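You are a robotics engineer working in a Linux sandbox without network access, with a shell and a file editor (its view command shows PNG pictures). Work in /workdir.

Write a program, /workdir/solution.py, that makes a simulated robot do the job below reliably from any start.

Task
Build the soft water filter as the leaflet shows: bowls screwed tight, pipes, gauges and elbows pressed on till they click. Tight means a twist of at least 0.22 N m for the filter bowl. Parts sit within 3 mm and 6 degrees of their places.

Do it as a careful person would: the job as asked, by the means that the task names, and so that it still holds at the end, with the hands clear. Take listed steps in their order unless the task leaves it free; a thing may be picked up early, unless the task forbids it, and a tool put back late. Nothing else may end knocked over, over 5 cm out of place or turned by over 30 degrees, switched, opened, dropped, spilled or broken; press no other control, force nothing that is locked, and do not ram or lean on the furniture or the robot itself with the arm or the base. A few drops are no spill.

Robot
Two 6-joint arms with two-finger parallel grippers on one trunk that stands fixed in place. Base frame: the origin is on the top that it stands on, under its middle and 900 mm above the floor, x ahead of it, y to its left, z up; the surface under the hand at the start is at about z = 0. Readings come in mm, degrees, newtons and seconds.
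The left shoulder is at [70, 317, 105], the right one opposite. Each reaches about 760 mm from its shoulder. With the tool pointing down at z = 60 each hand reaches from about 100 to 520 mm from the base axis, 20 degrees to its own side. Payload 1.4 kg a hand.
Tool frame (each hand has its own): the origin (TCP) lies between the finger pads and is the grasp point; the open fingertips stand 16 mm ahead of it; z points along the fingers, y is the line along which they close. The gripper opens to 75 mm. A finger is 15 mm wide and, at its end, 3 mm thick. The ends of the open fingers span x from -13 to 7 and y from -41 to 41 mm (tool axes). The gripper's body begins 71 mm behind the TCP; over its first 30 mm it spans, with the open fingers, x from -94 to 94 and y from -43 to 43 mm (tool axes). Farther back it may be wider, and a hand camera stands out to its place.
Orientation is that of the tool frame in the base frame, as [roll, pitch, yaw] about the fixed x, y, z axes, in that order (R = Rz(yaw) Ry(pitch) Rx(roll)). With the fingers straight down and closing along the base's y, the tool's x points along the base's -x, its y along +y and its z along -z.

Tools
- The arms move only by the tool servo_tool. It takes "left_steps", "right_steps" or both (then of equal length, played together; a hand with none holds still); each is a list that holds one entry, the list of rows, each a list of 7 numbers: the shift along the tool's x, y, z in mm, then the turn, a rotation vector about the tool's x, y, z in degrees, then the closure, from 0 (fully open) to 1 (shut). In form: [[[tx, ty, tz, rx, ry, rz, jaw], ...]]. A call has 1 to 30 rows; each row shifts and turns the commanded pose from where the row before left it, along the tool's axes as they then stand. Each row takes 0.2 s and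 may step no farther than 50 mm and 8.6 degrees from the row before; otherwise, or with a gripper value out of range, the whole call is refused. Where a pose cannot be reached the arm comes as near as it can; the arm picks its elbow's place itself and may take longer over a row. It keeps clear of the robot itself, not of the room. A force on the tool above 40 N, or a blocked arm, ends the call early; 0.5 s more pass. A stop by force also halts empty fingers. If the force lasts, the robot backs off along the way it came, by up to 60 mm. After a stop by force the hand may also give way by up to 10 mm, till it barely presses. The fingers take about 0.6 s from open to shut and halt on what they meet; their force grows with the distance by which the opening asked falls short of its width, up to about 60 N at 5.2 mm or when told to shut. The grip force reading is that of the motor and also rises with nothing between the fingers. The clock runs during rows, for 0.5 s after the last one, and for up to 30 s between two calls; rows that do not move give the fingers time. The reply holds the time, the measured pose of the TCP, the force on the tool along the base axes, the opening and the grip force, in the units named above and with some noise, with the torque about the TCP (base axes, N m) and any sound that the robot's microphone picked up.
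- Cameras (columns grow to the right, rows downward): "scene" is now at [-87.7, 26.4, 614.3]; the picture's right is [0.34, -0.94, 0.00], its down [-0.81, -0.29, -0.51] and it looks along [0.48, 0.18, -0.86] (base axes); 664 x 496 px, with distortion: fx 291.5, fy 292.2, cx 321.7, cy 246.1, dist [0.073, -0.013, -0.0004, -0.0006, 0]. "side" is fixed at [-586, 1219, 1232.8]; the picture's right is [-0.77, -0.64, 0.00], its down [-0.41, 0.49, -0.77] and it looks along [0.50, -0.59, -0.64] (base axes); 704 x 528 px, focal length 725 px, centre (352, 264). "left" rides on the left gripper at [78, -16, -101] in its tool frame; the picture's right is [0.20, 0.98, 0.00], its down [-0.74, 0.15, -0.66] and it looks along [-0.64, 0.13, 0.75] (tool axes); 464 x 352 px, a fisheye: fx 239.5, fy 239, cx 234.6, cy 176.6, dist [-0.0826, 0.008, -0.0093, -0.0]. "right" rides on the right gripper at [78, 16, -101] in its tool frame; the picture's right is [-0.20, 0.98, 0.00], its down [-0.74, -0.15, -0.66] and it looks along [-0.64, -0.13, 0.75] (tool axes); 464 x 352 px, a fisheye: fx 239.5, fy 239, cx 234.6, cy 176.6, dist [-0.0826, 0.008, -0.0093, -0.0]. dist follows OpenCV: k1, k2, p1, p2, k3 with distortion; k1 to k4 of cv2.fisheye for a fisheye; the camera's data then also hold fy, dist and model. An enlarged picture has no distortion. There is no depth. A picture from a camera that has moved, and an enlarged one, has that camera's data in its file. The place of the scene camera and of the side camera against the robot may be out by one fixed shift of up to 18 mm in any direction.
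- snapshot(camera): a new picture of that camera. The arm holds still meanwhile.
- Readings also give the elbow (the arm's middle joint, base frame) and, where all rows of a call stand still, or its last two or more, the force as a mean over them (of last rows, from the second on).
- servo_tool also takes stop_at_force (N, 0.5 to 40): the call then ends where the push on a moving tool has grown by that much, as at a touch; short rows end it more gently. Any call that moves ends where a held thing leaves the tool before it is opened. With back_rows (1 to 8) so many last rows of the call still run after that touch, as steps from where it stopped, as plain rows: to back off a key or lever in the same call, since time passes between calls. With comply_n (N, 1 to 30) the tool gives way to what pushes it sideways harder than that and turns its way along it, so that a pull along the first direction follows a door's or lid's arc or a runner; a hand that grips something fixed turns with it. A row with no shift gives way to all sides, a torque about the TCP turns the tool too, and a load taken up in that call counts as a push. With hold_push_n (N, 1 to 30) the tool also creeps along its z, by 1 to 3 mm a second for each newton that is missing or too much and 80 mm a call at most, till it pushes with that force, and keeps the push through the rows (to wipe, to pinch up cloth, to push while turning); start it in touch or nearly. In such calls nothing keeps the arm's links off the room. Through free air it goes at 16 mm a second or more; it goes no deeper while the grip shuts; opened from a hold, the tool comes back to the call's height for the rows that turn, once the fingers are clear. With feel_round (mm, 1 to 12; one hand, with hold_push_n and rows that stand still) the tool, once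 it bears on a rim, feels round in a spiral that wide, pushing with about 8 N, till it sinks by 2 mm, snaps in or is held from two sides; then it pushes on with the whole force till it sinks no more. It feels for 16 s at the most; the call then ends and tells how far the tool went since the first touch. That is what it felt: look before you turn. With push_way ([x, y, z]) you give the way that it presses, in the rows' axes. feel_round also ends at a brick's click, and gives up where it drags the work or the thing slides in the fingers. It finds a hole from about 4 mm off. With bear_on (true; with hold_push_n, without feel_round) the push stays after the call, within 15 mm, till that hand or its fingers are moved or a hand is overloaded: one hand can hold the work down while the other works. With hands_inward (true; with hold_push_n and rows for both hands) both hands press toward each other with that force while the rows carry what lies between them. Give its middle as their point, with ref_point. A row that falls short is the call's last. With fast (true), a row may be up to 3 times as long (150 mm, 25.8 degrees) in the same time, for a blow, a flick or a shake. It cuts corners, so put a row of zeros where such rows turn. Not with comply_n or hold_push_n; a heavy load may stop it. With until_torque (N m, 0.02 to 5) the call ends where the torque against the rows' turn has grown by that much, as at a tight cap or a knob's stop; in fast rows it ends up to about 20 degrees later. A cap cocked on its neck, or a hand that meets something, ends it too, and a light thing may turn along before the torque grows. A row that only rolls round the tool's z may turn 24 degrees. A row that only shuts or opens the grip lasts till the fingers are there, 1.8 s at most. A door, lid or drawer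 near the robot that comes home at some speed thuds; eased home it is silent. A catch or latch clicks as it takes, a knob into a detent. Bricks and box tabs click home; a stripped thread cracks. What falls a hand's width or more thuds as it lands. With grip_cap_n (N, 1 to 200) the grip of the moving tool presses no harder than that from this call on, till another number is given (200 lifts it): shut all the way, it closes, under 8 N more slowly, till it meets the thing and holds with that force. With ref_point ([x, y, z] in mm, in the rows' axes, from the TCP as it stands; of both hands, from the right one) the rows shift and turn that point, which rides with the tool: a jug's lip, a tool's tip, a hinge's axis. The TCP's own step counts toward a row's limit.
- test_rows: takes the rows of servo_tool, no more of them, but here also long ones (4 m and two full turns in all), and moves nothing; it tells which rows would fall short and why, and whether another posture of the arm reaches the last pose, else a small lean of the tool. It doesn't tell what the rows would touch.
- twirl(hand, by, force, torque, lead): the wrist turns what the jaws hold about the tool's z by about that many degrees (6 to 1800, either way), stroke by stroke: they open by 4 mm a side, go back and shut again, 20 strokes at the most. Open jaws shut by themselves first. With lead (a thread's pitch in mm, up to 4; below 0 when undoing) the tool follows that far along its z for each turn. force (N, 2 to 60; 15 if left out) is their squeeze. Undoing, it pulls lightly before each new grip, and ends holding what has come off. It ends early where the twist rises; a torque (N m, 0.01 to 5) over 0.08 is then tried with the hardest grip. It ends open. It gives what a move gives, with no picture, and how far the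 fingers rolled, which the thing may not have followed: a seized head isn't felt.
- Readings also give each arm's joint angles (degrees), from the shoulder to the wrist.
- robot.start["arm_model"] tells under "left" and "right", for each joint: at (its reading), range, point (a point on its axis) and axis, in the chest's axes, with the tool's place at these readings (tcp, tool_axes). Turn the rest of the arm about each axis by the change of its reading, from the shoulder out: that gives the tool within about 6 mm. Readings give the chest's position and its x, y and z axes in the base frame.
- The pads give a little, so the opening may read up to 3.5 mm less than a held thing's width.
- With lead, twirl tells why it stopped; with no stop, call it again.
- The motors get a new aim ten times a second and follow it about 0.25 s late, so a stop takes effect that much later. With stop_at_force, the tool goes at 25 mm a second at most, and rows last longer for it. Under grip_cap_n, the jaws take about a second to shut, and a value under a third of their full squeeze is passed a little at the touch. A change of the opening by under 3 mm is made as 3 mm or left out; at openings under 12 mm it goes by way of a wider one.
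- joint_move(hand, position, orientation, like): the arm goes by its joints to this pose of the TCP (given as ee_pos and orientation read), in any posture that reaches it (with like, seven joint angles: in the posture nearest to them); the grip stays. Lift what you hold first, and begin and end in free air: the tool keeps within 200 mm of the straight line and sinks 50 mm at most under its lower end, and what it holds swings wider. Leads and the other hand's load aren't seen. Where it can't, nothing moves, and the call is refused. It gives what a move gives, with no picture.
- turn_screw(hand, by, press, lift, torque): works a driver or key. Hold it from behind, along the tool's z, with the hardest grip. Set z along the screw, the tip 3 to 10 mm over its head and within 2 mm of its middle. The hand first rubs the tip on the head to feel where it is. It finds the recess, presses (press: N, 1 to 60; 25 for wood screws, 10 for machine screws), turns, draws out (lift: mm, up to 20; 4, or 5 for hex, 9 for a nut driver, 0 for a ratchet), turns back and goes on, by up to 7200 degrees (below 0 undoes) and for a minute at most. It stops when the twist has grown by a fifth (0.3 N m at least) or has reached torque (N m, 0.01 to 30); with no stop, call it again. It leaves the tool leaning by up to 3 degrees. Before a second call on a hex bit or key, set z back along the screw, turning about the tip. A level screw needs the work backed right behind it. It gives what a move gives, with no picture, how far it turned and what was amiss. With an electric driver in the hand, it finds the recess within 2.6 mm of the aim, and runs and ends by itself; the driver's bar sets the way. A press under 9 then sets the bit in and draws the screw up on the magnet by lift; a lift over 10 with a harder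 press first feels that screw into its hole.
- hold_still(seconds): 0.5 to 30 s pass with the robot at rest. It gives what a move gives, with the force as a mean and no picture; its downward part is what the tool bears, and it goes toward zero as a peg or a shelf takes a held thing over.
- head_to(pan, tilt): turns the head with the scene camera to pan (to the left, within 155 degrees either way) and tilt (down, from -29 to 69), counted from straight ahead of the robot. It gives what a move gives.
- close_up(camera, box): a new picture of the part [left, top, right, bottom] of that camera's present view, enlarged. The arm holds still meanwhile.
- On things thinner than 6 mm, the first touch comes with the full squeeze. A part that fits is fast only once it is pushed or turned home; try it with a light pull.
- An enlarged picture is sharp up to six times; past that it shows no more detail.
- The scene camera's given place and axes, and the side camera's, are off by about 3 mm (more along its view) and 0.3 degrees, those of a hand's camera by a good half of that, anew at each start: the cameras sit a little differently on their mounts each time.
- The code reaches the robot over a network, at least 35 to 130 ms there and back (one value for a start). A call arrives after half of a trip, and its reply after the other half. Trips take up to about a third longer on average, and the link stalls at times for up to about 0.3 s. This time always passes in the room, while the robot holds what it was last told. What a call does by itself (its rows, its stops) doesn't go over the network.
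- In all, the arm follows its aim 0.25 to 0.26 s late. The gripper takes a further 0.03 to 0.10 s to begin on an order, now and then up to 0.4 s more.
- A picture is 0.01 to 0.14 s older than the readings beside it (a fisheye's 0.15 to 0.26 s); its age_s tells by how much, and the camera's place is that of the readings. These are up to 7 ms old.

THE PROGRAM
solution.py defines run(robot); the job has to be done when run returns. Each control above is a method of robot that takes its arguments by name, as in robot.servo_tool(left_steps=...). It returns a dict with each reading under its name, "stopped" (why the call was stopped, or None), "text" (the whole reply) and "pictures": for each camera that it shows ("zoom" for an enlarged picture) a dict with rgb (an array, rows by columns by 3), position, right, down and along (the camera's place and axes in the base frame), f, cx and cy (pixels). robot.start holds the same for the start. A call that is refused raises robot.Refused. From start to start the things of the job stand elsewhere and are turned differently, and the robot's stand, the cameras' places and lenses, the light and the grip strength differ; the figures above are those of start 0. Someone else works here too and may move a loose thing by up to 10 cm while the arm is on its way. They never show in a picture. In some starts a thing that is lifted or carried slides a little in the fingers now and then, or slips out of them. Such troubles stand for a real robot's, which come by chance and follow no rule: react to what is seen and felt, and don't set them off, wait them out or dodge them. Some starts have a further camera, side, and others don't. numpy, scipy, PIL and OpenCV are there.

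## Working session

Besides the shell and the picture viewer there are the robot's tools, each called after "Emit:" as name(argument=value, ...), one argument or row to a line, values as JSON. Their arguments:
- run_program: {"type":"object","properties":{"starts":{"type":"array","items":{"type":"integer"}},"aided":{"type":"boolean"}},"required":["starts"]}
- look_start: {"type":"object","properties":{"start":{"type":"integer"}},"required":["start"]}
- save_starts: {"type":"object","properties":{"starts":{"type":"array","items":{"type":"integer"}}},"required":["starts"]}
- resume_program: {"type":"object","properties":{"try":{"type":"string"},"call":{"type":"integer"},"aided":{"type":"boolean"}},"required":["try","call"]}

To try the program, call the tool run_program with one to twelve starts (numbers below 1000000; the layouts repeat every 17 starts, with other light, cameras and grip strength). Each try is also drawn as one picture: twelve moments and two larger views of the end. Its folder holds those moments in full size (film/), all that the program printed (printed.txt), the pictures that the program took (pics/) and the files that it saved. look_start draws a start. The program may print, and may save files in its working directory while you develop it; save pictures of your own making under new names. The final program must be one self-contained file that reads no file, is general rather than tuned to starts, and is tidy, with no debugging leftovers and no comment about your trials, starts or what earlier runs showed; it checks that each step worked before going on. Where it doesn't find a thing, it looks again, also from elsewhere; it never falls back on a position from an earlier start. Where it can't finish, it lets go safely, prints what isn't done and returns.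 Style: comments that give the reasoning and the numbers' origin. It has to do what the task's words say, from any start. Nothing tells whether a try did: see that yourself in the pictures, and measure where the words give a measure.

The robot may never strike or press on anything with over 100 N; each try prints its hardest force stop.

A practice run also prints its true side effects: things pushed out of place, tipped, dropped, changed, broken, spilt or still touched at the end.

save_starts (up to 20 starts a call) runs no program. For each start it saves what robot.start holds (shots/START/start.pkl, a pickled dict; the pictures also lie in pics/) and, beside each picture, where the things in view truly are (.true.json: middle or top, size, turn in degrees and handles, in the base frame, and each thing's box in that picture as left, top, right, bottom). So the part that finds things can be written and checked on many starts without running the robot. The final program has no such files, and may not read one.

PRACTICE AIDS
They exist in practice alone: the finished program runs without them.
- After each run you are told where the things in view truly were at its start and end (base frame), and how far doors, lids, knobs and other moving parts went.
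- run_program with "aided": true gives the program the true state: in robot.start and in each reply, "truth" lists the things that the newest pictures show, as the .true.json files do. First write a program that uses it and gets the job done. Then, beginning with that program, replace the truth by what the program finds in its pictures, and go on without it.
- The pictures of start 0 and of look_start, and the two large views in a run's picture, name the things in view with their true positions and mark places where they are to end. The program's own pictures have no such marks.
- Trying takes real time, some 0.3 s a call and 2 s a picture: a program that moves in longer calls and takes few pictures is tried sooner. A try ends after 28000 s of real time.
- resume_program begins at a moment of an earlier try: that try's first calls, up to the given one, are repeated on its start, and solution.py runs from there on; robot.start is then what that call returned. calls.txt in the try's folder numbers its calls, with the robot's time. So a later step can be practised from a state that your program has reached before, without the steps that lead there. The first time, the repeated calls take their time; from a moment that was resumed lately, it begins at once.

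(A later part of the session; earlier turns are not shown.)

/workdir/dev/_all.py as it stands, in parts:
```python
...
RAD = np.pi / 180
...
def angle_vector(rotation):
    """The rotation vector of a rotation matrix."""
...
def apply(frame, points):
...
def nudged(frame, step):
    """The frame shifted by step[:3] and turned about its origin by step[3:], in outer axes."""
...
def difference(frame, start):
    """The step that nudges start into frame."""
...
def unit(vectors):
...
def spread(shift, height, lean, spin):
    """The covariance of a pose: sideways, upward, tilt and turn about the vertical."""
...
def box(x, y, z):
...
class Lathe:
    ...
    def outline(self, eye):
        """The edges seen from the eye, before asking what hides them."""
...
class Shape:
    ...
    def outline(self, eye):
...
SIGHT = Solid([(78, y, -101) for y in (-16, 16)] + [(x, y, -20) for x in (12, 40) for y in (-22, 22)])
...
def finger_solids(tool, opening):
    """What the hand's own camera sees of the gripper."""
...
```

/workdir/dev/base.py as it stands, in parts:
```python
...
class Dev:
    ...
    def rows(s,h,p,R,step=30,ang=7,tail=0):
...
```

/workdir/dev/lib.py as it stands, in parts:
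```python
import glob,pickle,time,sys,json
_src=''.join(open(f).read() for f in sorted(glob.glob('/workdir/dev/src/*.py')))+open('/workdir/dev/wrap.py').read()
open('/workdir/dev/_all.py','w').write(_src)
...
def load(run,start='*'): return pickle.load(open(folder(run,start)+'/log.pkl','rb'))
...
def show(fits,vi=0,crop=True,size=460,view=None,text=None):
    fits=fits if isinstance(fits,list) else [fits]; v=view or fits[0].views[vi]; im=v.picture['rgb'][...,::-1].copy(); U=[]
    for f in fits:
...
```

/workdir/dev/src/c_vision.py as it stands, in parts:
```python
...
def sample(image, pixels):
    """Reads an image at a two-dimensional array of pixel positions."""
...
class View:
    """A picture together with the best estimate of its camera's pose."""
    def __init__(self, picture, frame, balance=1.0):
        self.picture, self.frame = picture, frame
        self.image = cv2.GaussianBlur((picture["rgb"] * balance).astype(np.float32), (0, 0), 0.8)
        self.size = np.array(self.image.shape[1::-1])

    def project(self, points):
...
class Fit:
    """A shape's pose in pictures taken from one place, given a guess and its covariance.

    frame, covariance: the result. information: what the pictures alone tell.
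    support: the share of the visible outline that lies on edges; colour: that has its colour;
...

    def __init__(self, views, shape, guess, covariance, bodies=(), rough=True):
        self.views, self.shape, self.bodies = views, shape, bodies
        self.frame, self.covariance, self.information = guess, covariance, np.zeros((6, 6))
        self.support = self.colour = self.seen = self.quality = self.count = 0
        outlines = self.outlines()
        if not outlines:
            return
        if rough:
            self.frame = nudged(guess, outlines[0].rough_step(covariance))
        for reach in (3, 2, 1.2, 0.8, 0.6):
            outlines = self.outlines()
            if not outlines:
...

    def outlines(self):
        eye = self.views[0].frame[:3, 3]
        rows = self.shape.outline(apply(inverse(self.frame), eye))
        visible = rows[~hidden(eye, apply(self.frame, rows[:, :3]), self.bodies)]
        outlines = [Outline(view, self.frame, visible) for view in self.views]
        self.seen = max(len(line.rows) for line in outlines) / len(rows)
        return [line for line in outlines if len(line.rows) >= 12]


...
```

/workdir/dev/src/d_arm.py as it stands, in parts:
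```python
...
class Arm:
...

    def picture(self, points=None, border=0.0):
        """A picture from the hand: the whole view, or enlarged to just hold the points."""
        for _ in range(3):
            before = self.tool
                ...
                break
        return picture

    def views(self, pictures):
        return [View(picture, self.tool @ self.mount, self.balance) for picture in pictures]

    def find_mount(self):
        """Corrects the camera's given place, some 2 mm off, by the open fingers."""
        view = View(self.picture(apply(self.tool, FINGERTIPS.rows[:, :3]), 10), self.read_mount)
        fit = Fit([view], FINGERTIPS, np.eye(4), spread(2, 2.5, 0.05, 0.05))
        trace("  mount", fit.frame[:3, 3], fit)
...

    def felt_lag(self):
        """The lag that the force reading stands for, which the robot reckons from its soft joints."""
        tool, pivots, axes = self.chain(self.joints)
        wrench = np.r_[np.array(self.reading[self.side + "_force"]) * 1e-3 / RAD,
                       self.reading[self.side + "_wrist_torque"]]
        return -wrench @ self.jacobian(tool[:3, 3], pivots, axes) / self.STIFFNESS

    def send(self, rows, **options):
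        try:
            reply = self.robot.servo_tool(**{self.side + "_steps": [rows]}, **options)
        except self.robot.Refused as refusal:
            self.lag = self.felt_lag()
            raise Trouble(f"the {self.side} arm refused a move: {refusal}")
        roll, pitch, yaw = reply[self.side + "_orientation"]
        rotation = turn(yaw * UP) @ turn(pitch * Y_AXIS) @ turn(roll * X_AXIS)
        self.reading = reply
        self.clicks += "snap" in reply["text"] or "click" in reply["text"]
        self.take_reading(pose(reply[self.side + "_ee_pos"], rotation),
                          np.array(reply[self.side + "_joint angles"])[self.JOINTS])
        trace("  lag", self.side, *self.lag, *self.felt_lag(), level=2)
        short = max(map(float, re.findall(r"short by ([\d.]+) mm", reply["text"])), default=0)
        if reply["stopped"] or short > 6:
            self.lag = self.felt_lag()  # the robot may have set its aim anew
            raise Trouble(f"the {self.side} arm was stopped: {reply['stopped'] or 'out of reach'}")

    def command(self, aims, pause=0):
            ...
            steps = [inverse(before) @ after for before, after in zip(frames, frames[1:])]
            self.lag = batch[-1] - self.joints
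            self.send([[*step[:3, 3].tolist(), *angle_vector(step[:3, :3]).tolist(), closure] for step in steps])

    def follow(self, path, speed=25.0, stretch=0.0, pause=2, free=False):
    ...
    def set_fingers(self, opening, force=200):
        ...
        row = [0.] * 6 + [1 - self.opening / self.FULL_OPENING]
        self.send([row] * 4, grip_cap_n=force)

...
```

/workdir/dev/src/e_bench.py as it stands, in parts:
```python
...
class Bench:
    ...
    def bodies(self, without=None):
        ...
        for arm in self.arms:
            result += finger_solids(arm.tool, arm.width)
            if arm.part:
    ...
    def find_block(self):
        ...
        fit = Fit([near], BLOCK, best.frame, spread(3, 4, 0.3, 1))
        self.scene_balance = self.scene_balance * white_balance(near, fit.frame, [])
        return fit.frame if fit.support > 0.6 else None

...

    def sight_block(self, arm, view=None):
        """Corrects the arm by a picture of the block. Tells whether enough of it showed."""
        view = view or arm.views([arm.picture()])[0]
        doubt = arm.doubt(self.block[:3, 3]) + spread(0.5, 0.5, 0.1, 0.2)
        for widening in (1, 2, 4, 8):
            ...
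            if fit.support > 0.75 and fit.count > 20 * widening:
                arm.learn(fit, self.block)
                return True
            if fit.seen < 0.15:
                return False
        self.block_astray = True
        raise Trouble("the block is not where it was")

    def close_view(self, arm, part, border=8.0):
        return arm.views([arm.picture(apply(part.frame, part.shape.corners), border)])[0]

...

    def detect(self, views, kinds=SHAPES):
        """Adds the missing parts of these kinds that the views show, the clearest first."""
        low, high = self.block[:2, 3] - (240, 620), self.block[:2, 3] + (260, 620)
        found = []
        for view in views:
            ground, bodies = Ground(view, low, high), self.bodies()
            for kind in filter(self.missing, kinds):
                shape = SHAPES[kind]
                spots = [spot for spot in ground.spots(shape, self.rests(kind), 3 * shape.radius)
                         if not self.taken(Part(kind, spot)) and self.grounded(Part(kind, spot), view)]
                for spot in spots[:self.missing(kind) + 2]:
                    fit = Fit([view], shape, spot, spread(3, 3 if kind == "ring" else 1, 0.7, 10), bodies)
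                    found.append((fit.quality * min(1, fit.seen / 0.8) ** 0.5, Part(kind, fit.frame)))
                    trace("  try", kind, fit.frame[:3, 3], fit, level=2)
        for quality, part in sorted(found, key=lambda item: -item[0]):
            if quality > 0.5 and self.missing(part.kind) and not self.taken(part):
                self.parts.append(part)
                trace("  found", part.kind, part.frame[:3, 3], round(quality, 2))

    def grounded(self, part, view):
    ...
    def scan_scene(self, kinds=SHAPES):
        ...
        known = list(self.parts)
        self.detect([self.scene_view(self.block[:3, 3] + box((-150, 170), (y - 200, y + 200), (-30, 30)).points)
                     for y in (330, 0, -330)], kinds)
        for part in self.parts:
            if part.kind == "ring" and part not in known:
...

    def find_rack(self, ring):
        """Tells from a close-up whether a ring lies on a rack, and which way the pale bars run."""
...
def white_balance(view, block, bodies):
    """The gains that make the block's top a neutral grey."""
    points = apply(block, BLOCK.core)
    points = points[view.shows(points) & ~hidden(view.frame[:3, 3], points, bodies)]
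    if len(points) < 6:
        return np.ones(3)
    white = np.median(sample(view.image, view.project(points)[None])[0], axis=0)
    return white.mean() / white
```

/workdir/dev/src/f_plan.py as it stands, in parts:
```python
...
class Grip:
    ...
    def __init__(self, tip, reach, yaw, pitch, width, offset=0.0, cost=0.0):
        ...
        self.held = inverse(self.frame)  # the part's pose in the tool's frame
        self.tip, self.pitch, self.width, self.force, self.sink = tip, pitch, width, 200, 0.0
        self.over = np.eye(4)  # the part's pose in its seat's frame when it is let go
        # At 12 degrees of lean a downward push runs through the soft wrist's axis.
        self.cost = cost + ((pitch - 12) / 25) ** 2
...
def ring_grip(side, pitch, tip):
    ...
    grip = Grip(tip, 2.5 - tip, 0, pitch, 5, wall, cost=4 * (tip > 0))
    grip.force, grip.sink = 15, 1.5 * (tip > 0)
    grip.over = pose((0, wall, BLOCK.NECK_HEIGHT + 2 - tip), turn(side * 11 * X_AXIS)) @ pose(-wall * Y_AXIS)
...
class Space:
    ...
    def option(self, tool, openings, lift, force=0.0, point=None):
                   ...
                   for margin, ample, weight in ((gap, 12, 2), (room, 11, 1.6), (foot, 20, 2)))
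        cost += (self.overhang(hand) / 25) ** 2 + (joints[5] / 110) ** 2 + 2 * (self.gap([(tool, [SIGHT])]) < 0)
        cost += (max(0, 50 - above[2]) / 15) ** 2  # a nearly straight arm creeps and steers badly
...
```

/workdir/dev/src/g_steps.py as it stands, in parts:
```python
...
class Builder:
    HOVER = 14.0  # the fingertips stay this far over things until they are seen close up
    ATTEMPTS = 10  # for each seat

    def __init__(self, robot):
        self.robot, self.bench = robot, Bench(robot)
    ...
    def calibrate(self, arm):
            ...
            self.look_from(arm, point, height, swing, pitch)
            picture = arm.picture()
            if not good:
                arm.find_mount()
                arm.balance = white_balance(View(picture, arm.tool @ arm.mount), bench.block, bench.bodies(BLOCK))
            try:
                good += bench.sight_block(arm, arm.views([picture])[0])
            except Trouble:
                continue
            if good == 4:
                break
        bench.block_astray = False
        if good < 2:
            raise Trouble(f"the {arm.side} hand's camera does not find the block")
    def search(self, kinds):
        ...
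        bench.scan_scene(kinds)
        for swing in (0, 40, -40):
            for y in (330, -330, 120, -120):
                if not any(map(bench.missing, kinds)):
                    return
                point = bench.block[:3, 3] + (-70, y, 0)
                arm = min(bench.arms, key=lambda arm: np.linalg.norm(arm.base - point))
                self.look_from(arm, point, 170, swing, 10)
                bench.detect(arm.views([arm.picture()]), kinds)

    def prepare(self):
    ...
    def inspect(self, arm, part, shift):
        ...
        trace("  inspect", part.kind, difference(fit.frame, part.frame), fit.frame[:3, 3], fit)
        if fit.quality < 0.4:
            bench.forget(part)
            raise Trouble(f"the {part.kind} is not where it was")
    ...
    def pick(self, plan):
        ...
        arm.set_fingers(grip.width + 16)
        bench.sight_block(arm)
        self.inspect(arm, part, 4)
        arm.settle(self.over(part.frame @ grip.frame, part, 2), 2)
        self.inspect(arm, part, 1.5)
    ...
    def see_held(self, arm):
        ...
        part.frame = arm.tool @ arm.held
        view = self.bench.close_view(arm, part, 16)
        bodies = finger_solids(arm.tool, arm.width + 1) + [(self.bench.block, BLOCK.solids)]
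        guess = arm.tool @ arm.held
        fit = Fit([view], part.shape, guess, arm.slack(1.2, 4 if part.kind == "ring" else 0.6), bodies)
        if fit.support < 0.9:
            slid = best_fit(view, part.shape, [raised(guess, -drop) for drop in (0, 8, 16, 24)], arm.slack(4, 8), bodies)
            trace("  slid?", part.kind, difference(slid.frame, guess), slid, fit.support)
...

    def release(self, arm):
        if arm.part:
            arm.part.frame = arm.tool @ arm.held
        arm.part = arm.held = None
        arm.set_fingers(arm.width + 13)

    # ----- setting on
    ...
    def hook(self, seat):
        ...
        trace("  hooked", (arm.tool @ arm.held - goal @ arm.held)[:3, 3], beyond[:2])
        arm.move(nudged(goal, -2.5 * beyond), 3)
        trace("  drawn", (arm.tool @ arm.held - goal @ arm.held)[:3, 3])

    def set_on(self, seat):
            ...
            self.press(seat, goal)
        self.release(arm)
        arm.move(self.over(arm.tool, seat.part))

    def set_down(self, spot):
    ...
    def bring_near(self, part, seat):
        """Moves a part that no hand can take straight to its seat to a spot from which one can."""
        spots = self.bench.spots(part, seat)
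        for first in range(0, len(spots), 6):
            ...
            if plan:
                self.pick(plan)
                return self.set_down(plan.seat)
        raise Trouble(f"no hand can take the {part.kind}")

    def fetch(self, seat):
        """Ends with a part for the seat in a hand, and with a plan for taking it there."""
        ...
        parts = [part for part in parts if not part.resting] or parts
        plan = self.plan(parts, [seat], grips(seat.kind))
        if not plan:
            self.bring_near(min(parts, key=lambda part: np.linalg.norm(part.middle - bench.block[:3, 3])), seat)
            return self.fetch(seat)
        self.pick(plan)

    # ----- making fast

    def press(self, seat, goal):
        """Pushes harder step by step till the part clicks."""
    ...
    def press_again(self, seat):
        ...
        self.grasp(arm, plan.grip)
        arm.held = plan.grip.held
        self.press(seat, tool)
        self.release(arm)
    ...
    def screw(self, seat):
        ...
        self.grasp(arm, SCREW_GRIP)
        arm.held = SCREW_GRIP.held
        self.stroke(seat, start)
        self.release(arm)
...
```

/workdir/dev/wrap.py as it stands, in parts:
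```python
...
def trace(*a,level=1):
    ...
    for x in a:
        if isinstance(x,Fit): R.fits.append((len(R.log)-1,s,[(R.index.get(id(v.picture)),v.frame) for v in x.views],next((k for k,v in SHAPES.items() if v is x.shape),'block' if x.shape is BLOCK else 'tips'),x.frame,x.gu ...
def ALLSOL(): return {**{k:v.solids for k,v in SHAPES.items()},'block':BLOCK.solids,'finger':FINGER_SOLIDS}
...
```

```bash
cd /workdir/dev; cp -r src src_ctx6; cat > /tmp/ed.py <<'E'
from sub import sub
import re
# ---- single-view Fit
sub('c_vision.py',
'''    """A shape's pose in pictures taken from one place, given a guess and its covariance.''','''    """A shape's pose in a view, given a guess and its covariance, and the bodies that may hide it.''',
'what the pictures alone tell','what the picture alone tells',
'''    def __init__(self, views, shape, guess, covariance, bodies=(), rough=True):
        self.views, self.shape, self.bodies = views, shape, bodies
''','''    def __init__(self, view, shape, guess, covariance, bodies=(), rough=True):
        self.view, self.shape, self.bodies = view, shape, bodies
''',
'''        outlines = self.outlines()
        if not outlines:
            return
        if rough:
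            self.frame = nudged(guess, outlines[0].rough_step(covariance))
''','''        line = self.outline()
        if not line:
            return
        if rough:
            self.frame = nudged(guess, line.rough_step(covariance))
''',
'''            outlines = self.outlines()
            if not outlines:
                return
            offset, weight, colour = np.hstack([line.nearest_edges(reach) for line in outlines])
            motion = np.vstack([np.einsum("ni,nij->nj", line.normals, line.motion) for line in outlines])
            scale = np.concatenate([line.scale for line in outlines])
''','''            line = self.outline()
            if not line:
                return
            offset, weight, colour = line.nearest_edges(reach)
            motion, scale = np.einsum("ni,nij->nj", line.normals, line.motion), line.scale
''',
'''    def outlines(self):
        eye = self.views[0].frame[:3, 3]
''','''    def outline(self):
        """The visible outline at the present pose, or None if it is too short to go by."""
        eye = self.view.frame[:3, 3]
''',
'''        outlines = [Outline(view, self.frame, visible) for view in self.views]
        self.seen = max(len(line.rows) for line in outlines) / len(rows)
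        return [line for line in outlines if len(line.rows) >= 12]
''','''        line = Outline(self.view, self.frame, visible)
        self.seen = len(line.rows) / len(rows)
        return line if len(line.rows) >= 12 else None
''')
for f in 'c_vision.py d_arm.py e_bench.py g_steps.py'.split():
    p='/workdir/dev/src/'+f; s=open(p).read(); s=re.sub(r'Fit\(\[(\w+)\]',r'Fit(\1',s); open(p,'w').write(s)
sub('wrap.py','for v in x.views]','for v in [x.view]]')
sub('lib.py','v=view or fits[0].views[vi]',"v=view or (fits[0].views[vi] if isinstance(fits[0],Rec) else fits[0].view)")

# ---- arm
sub('d_arm.py',
'''    def picture(self, points=None, border=0.0):
        """A picture from the hand: the whole view, or enlarged to just hold the points."""
''','''    def view(self, points=None, border=0.0):
        """A view from the hand: the whole picture, or one enlarged to just hold the points."""
''',
'''        return picture

    def views(self, pictures):
        return [View(picture, self.tool @ self.mount, self.balance) for picture in pictures]
''','''        return View(picture, self.tool @ self.mount, self.balance)
''',
'''        view = View(self.picture(apply(self.tool, FINGERTIPS.rows[:, :3]), 10), self.read_mount)
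''','''        view = View(self.view(apply(self.tool, FINGERTIPS.rows[:, :3]), 10).picture, self.read_mount)
''',
'''    def felt_lag(self):
        """The lag that the force reading stands for, which the robot reckons from its soft joints."""
        tool, pivots, axes = self.chain(self.joints)
        wrench = np.r_[np.array(self.reading[self.side + "_force"]) * 1e-3 / RAD,
                       self.reading[self.side + "_wrist_torque"]]
        return -wrench @ self.jacobian(tool[:3, 3], pivots, axes) / self.STIFFNESS

    def send(self, rows, **options):
''','''    def send(self, rows, lag, **options):
        """Plays rows, which leave the command `lag` beyond the present joint readings."""
''',
'''            self.lag = self.felt_lag()
            raise Trouble(f"the {self.side} arm refused''','''            raise Trouble(f"the {self.side} arm refused''',
'''        self.reading = reply
''','''        self.reading, self.lag = reply, lag
''',
'''        trace("  lag", self.side, *self.lag, *self.felt_lag(), level=2)
''','''        if "commanded pose is now the measured one" in reply["text"]:
            self.lag = np.zeros(6)
''',
'''            self.lag = self.felt_lag()  # the robot may have set its aim anew
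''','',
'''            self.lag = batch[-1] - self.joints
            self.send([[*step[:3, 3].tolist(), *angle_vector(step[:3, :3]).tolist(), closure] for step in steps])
''','''            self.send([[*step[:3, 3].tolist(), *angle_vector(step[:3, :3]).tolist(), closure] for step in steps],
                      batch[-1] - self.joints)
''',
'self.send([row] * 4, grip_cap_n=force)','self.send([row] * 4, self.lag, grip_cap_n=force)')

# ---- bench
sub('e_bench.py',
'''        self.scene_balance = self.scene_balance * white_balance(near, fit.frame, [])
''','''        self.scene_balance = white_balance(near, fit.frame, [])
''',
'''    def sight_block(self, arm, view=None):
        """Corrects the arm by a picture of the block. Tells whether enough of it showed."""
        view = view or arm.views([arm.picture()])[0]
        doubt''','''    def sight_block(self, arm, vital=True):
        """Corrects the arm by a picture of the block. Gives the view in which it showed, or None.

        vital: the hand is about to work on the block, so it must not be missing from a clear view.
        """
        if not View(arm.lens, arm.tool @ arm.mount).shows(apply(self.block, BLOCK.marks[:, :3])).any():
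            return None
        view = arm.view()
        doubt''',
'''                arm.learn(fit, self.block)
                return True
            if fit.seen < 0.15:
                return False
        self.block_astray = True
        raise Trouble("the block is not where it was")
''','''                arm.learn(fit, self.block)
                return View(view.picture, arm.tool @ arm.mount, arm.balance)
            if fit.seen < 0.15:
                return None
        if vital:
            self.block_astray = True
            raise Trouble("the block is not where it was")
        return None
''',
'return arm.views([arm.picture(apply(part.frame, part.shape.corners), border)])[0]','return arm.view(apply(part.frame, part.shape.corners), border)',
'''    def detect(self, views, kinds=SHAPES):
        """Adds the missing parts of these kinds that the views show, the clearest first."""
        low, high = self.block[:2, 3] - (240, 620), self.block[:2, 3] + (260, 620)
        found = []
        for view in views:
            ground, bodies = Ground(view, low, high), self.bodies()
            for kind in filter(self.missing, kinds):
                shape = SHAPES[kind]
                spots = [spot for spot in ground.spots(shape, self.rests(kind), 3 * shape.radius)
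                         if not self.taken(Part(kind, spot)) and self.grounded(Part(kind, spot), view)]
                for spot in spots[:self.missing(kind) + 2]:
                    fit = Fit(view, shape, spot, spread(3, 3 if kind == "ring" else 1, 0.7, 10), bodies)
                    found.append((fit.quality * min(1, fit.seen / 0.8) ** 0.5, Part(kind, fit.frame)))
                    trace("  try", kind, fit.frame[:3, 3], fit, level=2)
        for quality, part in sorted(found, key=lambda item: -item[0]):
            if quality > 0.5 and self.missing(part.kind) and not self.taken(part):
                self.parts.append(part)
                trace("  found", part.kind, part.frame[:3, 3], round(quality, 2))
''','''    def candidates(self, view, kinds):
        """The missing parts of these kinds that the view may show, as (rating, part)."""
        ground = Ground(view, self.block[:2, 3] - (240, 620), self.block[:2, 3] + (260, 620))
        found = []
        for kind in filter(self.missing, kinds):
            parts = [Part(kind, spot) for spot in ground.spots(SHAPES[kind], self.rests(kind), 3 * SHAPES[kind].radius)]
            parts = [part for part in parts if not self.taken(part) and self.grounded(part, view)]
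            found += [self.rated(part, view) for part in parts[:self.missing(kind) + 2]]
        return found

    def rated(self, part, view):
        """How well the view bears out a supposed part, and the part as it fits best."""
        leeway = spread(3, 3 if part.kind == "ring" else 1, 0.7, 10)
        fit = Fit(view, part.shape, part.frame, leeway, self.bodies())
        trace("  try", part.kind, fit.frame[:3, 3], fit, level=2)
        return fit.quality * min(1, fit.seen / 0.8) ** 0.5, Part(part.kind, fit.frame)

    def admit(self, found):
        """Adds the supposed parts that are well borne out, the clearest first."""
        for rating, part in sorted(found, key=lambda item: -item[0]):
            if rating > 0.5 and self.missing(part.kind) and not self.taken(part):
                self.parts.append(part)
                trace("  found", part.kind, part.frame[:3, 3], round(rating, 2))
''',
'''        self.detect([self.scene_view(self.block[:3, 3] + box((-150, 170), (y - 200, y + 200), (-30, 30)).points)
                     for y in (330, 0, -330)], kinds)
''','''        views = [self.scene_view(self.block[:3, 3] + box((-150, 170), (y - 200, y + 200), (-30, 30)).points)
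                 for y in (330, 0, -330)]
        self.admit([item for view in views for item in self.candidates(view, kinds)])
''',
'''    def find_rack(self, ring):''','''    def scan_below(self, arm, kinds):
        """Looks below a hand. Its wide view is too coarse to be sure, so each hint gets a close-up."""
        view = arm.view()
        # Along a line of sight flatter than 40 degrees, a small error of the arm shifts a thing far.
        hints = [part for rating, part in self.candidates(view, kinds)
                 if rating > 0.3 and unit(view.frame[:3, 3] - part.middle)[2] > 0.64]
        self.admit([self.rated(part, self.close_view(arm, part, 14)) for part in hints])

    def find_rack(self, ring):''',
'''    """The gains that make the block's top a neutral grey."""
    points = apply(block, BLOCK.core)
    points = points[view.shows(points) & ~hidden(view.frame[:3, 3], points, bodies)]
    if len(points) < 6:
        return np.ones(3)
    white = np.median(sample(view.image, view.project(points)[None])[0], axis=0)
    return white.mean() / white
''','''    """The gains that make the block's top a neutral grey in the view's picture."""
    points = apply(block, BLOCK.core)
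    points = points[view.shows(points) & ~hidden(view.frame[:3, 3], points, bodies)]
    if len(points) < 6:
        return view.balance
    white = np.median(sample(view.image, view.project(points)[None])[0], axis=0) / view.balance
    return white.mean() / white
''')
sub('c_vision.py','''        self.picture, self.frame = picture, frame
''','''        self.picture, self.frame, self.balance = picture, frame, balance
''')

# ---- plan
sub('f_plan.py',
'''        self.tip, self.pitch, self.width, self.force, self.sink = tip, pitch, width, 200, 0.0
''','''        self.tip, self.pitch, self.width, self.force, self.sink = tip, pitch, width, 200, 0.0
        self.play = 13  # how much wider the fingers open to let go
''',
'grip.force, grip.sink = 15, 1.5 * (tip > 0)','grip.force, grip.sink, grip.play = 15, 1.5 * (tip > 0), 22',
'+ 2 * (self.gap([(tool, [SIGHT])]) < 0)','+ 5 * (self.gap([(tool, [SIGHT])]) < 0)')

# ---- steps
sub('g_steps.py',
'''            picture = arm.picture()
            if not good:
                arm.find_mount()
                arm.balance = white_balance(View(picture, arm.tool @ arm.mount), bench.block, bench.bodies(BLOCK))
            try:
                good += bench.sight_block(arm, arm.views([picture])[0])
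            except Trouble:
                continue
            if good == 4:
                break
        bench.block_astray = False
''','''            if not good:
                arm.find_mount()
            view = bench.sight_block(arm, vital=False)
            if view:
                good, arm.balance = good + 1, white_balance(view, bench.block, bench.bodies(BLOCK))
            if good == 4:
                break
''',
'''        for swing in (0, 40, -40):
            for y in (330, -330, 120, -120):
                if not any(map(bench.missing, kinds)):
                    return
                point = bench.block[:3, 3] + (-70, y, 0)
                arm = min(bench.arms, key=lambda arm: np.linalg.norm(arm.base - point))
                self.look_from(arm, point, 170, swing, 10)
                bench.detect(arm.views([arm.picture()]), kinds)
''','''        for swing, y, x in itertools.product((0, 40, -40), (330, -330, 120, -120), (-70, 70)):
            if not any(map(bench.missing, kinds)):
                return
            point = bench.block[:3, 3] + (x, y, 0)
            arm = min(bench.arms, key=lambda arm: np.linalg.norm(arm.base - point))
            self.look_from(arm, point, 170, swing, 10)
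            bench.scan_below(arm, kinds)
''',
'''        if fit.quality < 0.4:
''','''        if fit.quality < 0.4 and (fit.support < 0.85 or fit.seen < 0.5):
''',
'''        bench.sight_block(arm)
        self.inspect(arm, part, 4)
''','''        bench.sight_block(arm, vital=False)
        self.inspect(arm, part, 4)
''',
'''        view = self.bench.close_view(arm, part, 16)
        bodies = finger_solids(arm.tool, arm.width + 1) + [(self.bench.block, BLOCK.solids)]
        guess = arm.tool @ arm.held
        fit = Fit(view, part.shape, guess, arm.slack(1.2, 4 if part.kind == "ring" else 0.6), bodies)
        if fit.support < 0.9:
''','''        view, bodies = self.bench.close_view(arm, part, 16), self.bench.bodies(part)
        guess, slack = part.frame, arm.slack(1.2, 4 if part.kind == "ring" else 0.6)
        fit = Fit(view, part.shape, guess, slack, bodies, rough=False)
        if fit.seen < 0.25:  # a neighbour hides it
            return
        if fit.support < 0.9:
            fit = max(fit, Fit(view, part.shape, guess, slack, bodies), key=lambda fit: fit.support)
        if fit.support < 0.9:
''',
'''        arm.part = arm.held = None
        arm.set_fingers(arm.width + 13)
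''','''        arm.part = arm.held = None
        arm.set_fingers(arm.width + (arm.grip or SCREW_GRIP).play)
''',
'''        arm.move(nudged(goal, -2.5 * beyond), 3)
''','''        arm.move(nudged(goal, -2.5 * beyond), 3)
        arm.move(arm.tool, 3)  # or the strained arm would spring back as the fingers open
''',
'''        plan = self.plan(parts, [seat], grips(seat.kind))
        if not plan:
            self.bring_near(min(parts, key=lambda part: np.linalg.norm(part.middle - bench.block[:3, 3])), seat)
            return self.fetch(seat)
        self.pick(plan)
''','''        plan = self.plan(parts, [seat], grips(seat.kind))
        if not plan or plan.cost > self.AWKWARD:
            part = plan.part if plan else min(parts, key=lambda part: np.linalg.norm(part.middle - bench.block[:3, 3]))
            if self.bring_near(part, seat):
                plan = self.plan([part], [seat], grips(seat.kind))
        if not plan:
            raise Trouble(f"no hand can take the {seat.kind} to its seat")
        self.pick(plan)
''',
'''        """Moves a part that no hand can take straight to its seat to a spot from which one can."""
''','''        """Moves a part to a spot from which it is easier to take to its seat. Tells whether it did."""
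''',
'''                self.pick(plan)
                return self.set_down(plan.seat)
        raise Trouble(f"no hand can take the {part.kind}")
''','''                self.pick(plan)
                self.set_down(plan.seat)
                return True
        return False
''',
'''    ATTEMPTS = 10  # for each seat
''','''    ATTEMPTS = 10  # for each seat
    AWKWARD = 8.0  # a plan that costs more is worth a second grip on the way
''',
'''        arm.held = plan.grip.held
        self.press(seat, tool)''','''        arm.grip, arm.held = plan.grip, plan.grip.held
        self.press(seat, tool)''',
'''        arm.held = SCREW_GRIP.held
''','''        arm.grip, arm.held = SCREW_GRIP, SCREW_GRIP.held
''')
sub('e_bench.py','result += finger_solids(arm.tool, arm.width)','result += finger_solids(arm.tool, arm.width + 1)')
E
PYTHONPATH=. python3 /tmp/ed.py && grep -n "\.views\|\.picture(" src/*.py; cat > t35.py <<'E'
# first block fit with balance 1, on all recorded starts
from lib import *
import os
for d in sorted(glob.glob('/workdir/runs/02[036]_*')):
    run,st=int(d[-11:].split('_')[0][-3:]),d.split('start')[1]
    L=load(run,st); F=fits(run,st,L); out=[]
    for side in ('right','left'):
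        f=[f for f in F if f.kind=='block' and side in f.text][0]
        v=f.views[0]; g=Fit(v,BLOCK,f.guess,f.prior,f.bodies); out.append('%s %.1f | '%(g,np.abs(difference(g.frame,f.frame)).max())+f.text[-28:-22])
    print(run,st,*out)
E
python3 t35.py
```

```text
20 20 s0.96 c0.87 v0.91 q0.87 n405 0.0 | s0.96  s0.98 c0.93 v1.00 q0.93 n489 0.0 | s0.98 
20 21 s0.92 c0.64 v0.78 q0.69 n339 0.0 | s0.92  s0.94 c0.94 v0.99 q0.91 n466 0.0 | s0.94 
20 22 s0.92 c0.79 v0.82 q0.78 n353 0.1 | s0.92  s0.98 c0.94 v1.00 q0.94 n488 0.0 | s0.98 
20 23 s0.96 c0.92 v0.79 q0.91 n352 0.0 | s0.96  s0.94 c0.90 v1.00 q0.87 n465 0.0 | s0.93 
23 24 s0.97 c0.92 v0.90 q0.92 n412 0.0 | s0.97  s0.98 c0.91 v1.00 q0.92 n487 0.0 | s0.97 
23 25 s0.96 c0.95 v0.77 q0.93 n354 0.0 | s0.97  s0.96 c0.94 v0.94 q0.92 n448 0.0 | s0.96 
23 26 s0.95 c0.82 v0.80 q0.83 n354 0.1 | s0.94  s0.97 c0.90 v1.00 q0.91 n481 0.0 | s0.97 
23 27 s0.97 c0.91 v0.89 q0.91 n409 0.0 | s0.96  s0.94 c0.87 v1.00 q0.86 n468 0.0 | s0.95 
23 28 s0.94 c0.63 v0.83 q0.70 n370 0.0 | s0.95  s0.94 c0.90 v1.00 q0.87 n466 0.0 | s0.94 
23 29 s0.98 c0.89 v0.85 q0.90 n394 0.0 | s0.98  s0.98 c0.93 v1.00 q0.94 n488 0.0 | s0.98 
23 30 s0.96 c0.92 v0.84 q0.91 n381 0.0 | s0.96  s0.96 c0.92 v0.99 q0.90 n473 0.0 | s0.96 
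23 31 s0.94 c0.83 v0.72 q0.83 n316 0.1 | s0.94  s0.99 c0.96 v0.96 q0.96 n474 0.0 | s0.99 
23 32 s0.93 c0.90 v0.74 q0.86 n319 0.5 | s0.96  s0.97 c0.94 v1.00 q0.93 n481 0.0 | s0.97 
23 33 s0.97 c0.92 v0.77 q0.92 n355 64.9 | s0.35  s0.99 c0.97 v0.73 q0.97 n358 0.0 | s0.99 
26 34 s0.96 c0.92 v0.79 q0.91 n354 0.0 | s0.95  s0.96 c0.90 v1.00 q0.89 n472 0.0 | s0.96 
26 35 s0.94 c0.91 v0.87 q0.89 n389 0.1 | s0.94  s0.97 c0.95 v1.00 q0.94 n483 0.0 | s0.97 
26 36 s0.97 c0.93 v0.70 q0.92 n319 0.0 | s0.96  s0.97 c0.91 v1.00 q0.91 n484 0.0 | s0.97 
26 37 s0.96 c0.93 v0.89 q0.91 n397 0.0 | s0.95  s0.98 c0.95 v1.00 q0.95 n486 0.0 | s0.98 
26 38 s0.95 c0.92 v0.81 q0.90 n363 0.1 | s0.95  s0.97 c0.93 v1.00 q0.92 n482 0.0 | s0.97 
26 39 s0.94 c0.89 v0.77 q0.87 n340 0.1 | s0.94  s0.98 c0.91 v1.00 q0.91 n486 0.0 | s0.98 
26 40 s0.96 c0.92 v0.80 q0.91 n354 0.0 | s0.96  s0.96 c0.93 v1.00 q0.92 n477 0.0 | s0.96 
26 41 s0.96 c0.89 v0.83 q0.89 n381 6.7 | s0.40  s0.94 c0.91 v0.90 q0.88 n420 4.0 | s0.38 
26 47 s0.96 c0.89 v0.70 q0.88 n317 0.0 | s0.96  s0.95 c0.70 v1.00 q0.75 n468 0.0 | s0.94 
26 50 s0.96 c0.94 v0.87 q0.92 n397 0.0 | s0.96  s0.98 c0.94 v0.99 q0.93 n475 0.0 | s0.98 
```

```bash
cd /workdir/dev; cat > /tmp/ed.py <<'E'
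from sub import sub
sub('e_bench.py','shows(apply(self.block, BLOCK.marks[:, :3])).any()','shows(apply(self.block, BLOCK.NIPPLES + BLOCK.NECKS)).any()')
sub('f_plan.py','''        self.play = 13  # how much wider the fingers open to let go
''','','grip.force, grip.sink, grip.play = 15, 1.5 * (tip > 0), 22','grip.force, grip.sink = 15, 1.5 * (tip > 0)')
sub('g_steps.py','''    def release(self, arm):
''','''    def release(self, arm, play=13):
''','arm.set_fingers(arm.width + (arm.grip or SCREW_GRIP).play)','arm.set_fingers(arm.width + play)',
'''        self.release(arm)
        arm.move(self.over(arm.tool, seat.part))
''','''        self.release(arm, 22 if seat.kind == "ring" else 13)  # a near finger would lift the ring again
        arm.move(self.over(arm.tool, seat.part))
''')
E
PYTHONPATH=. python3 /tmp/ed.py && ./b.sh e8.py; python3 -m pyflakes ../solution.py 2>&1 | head
```

```text
python3.13: No module named pyflakes
```

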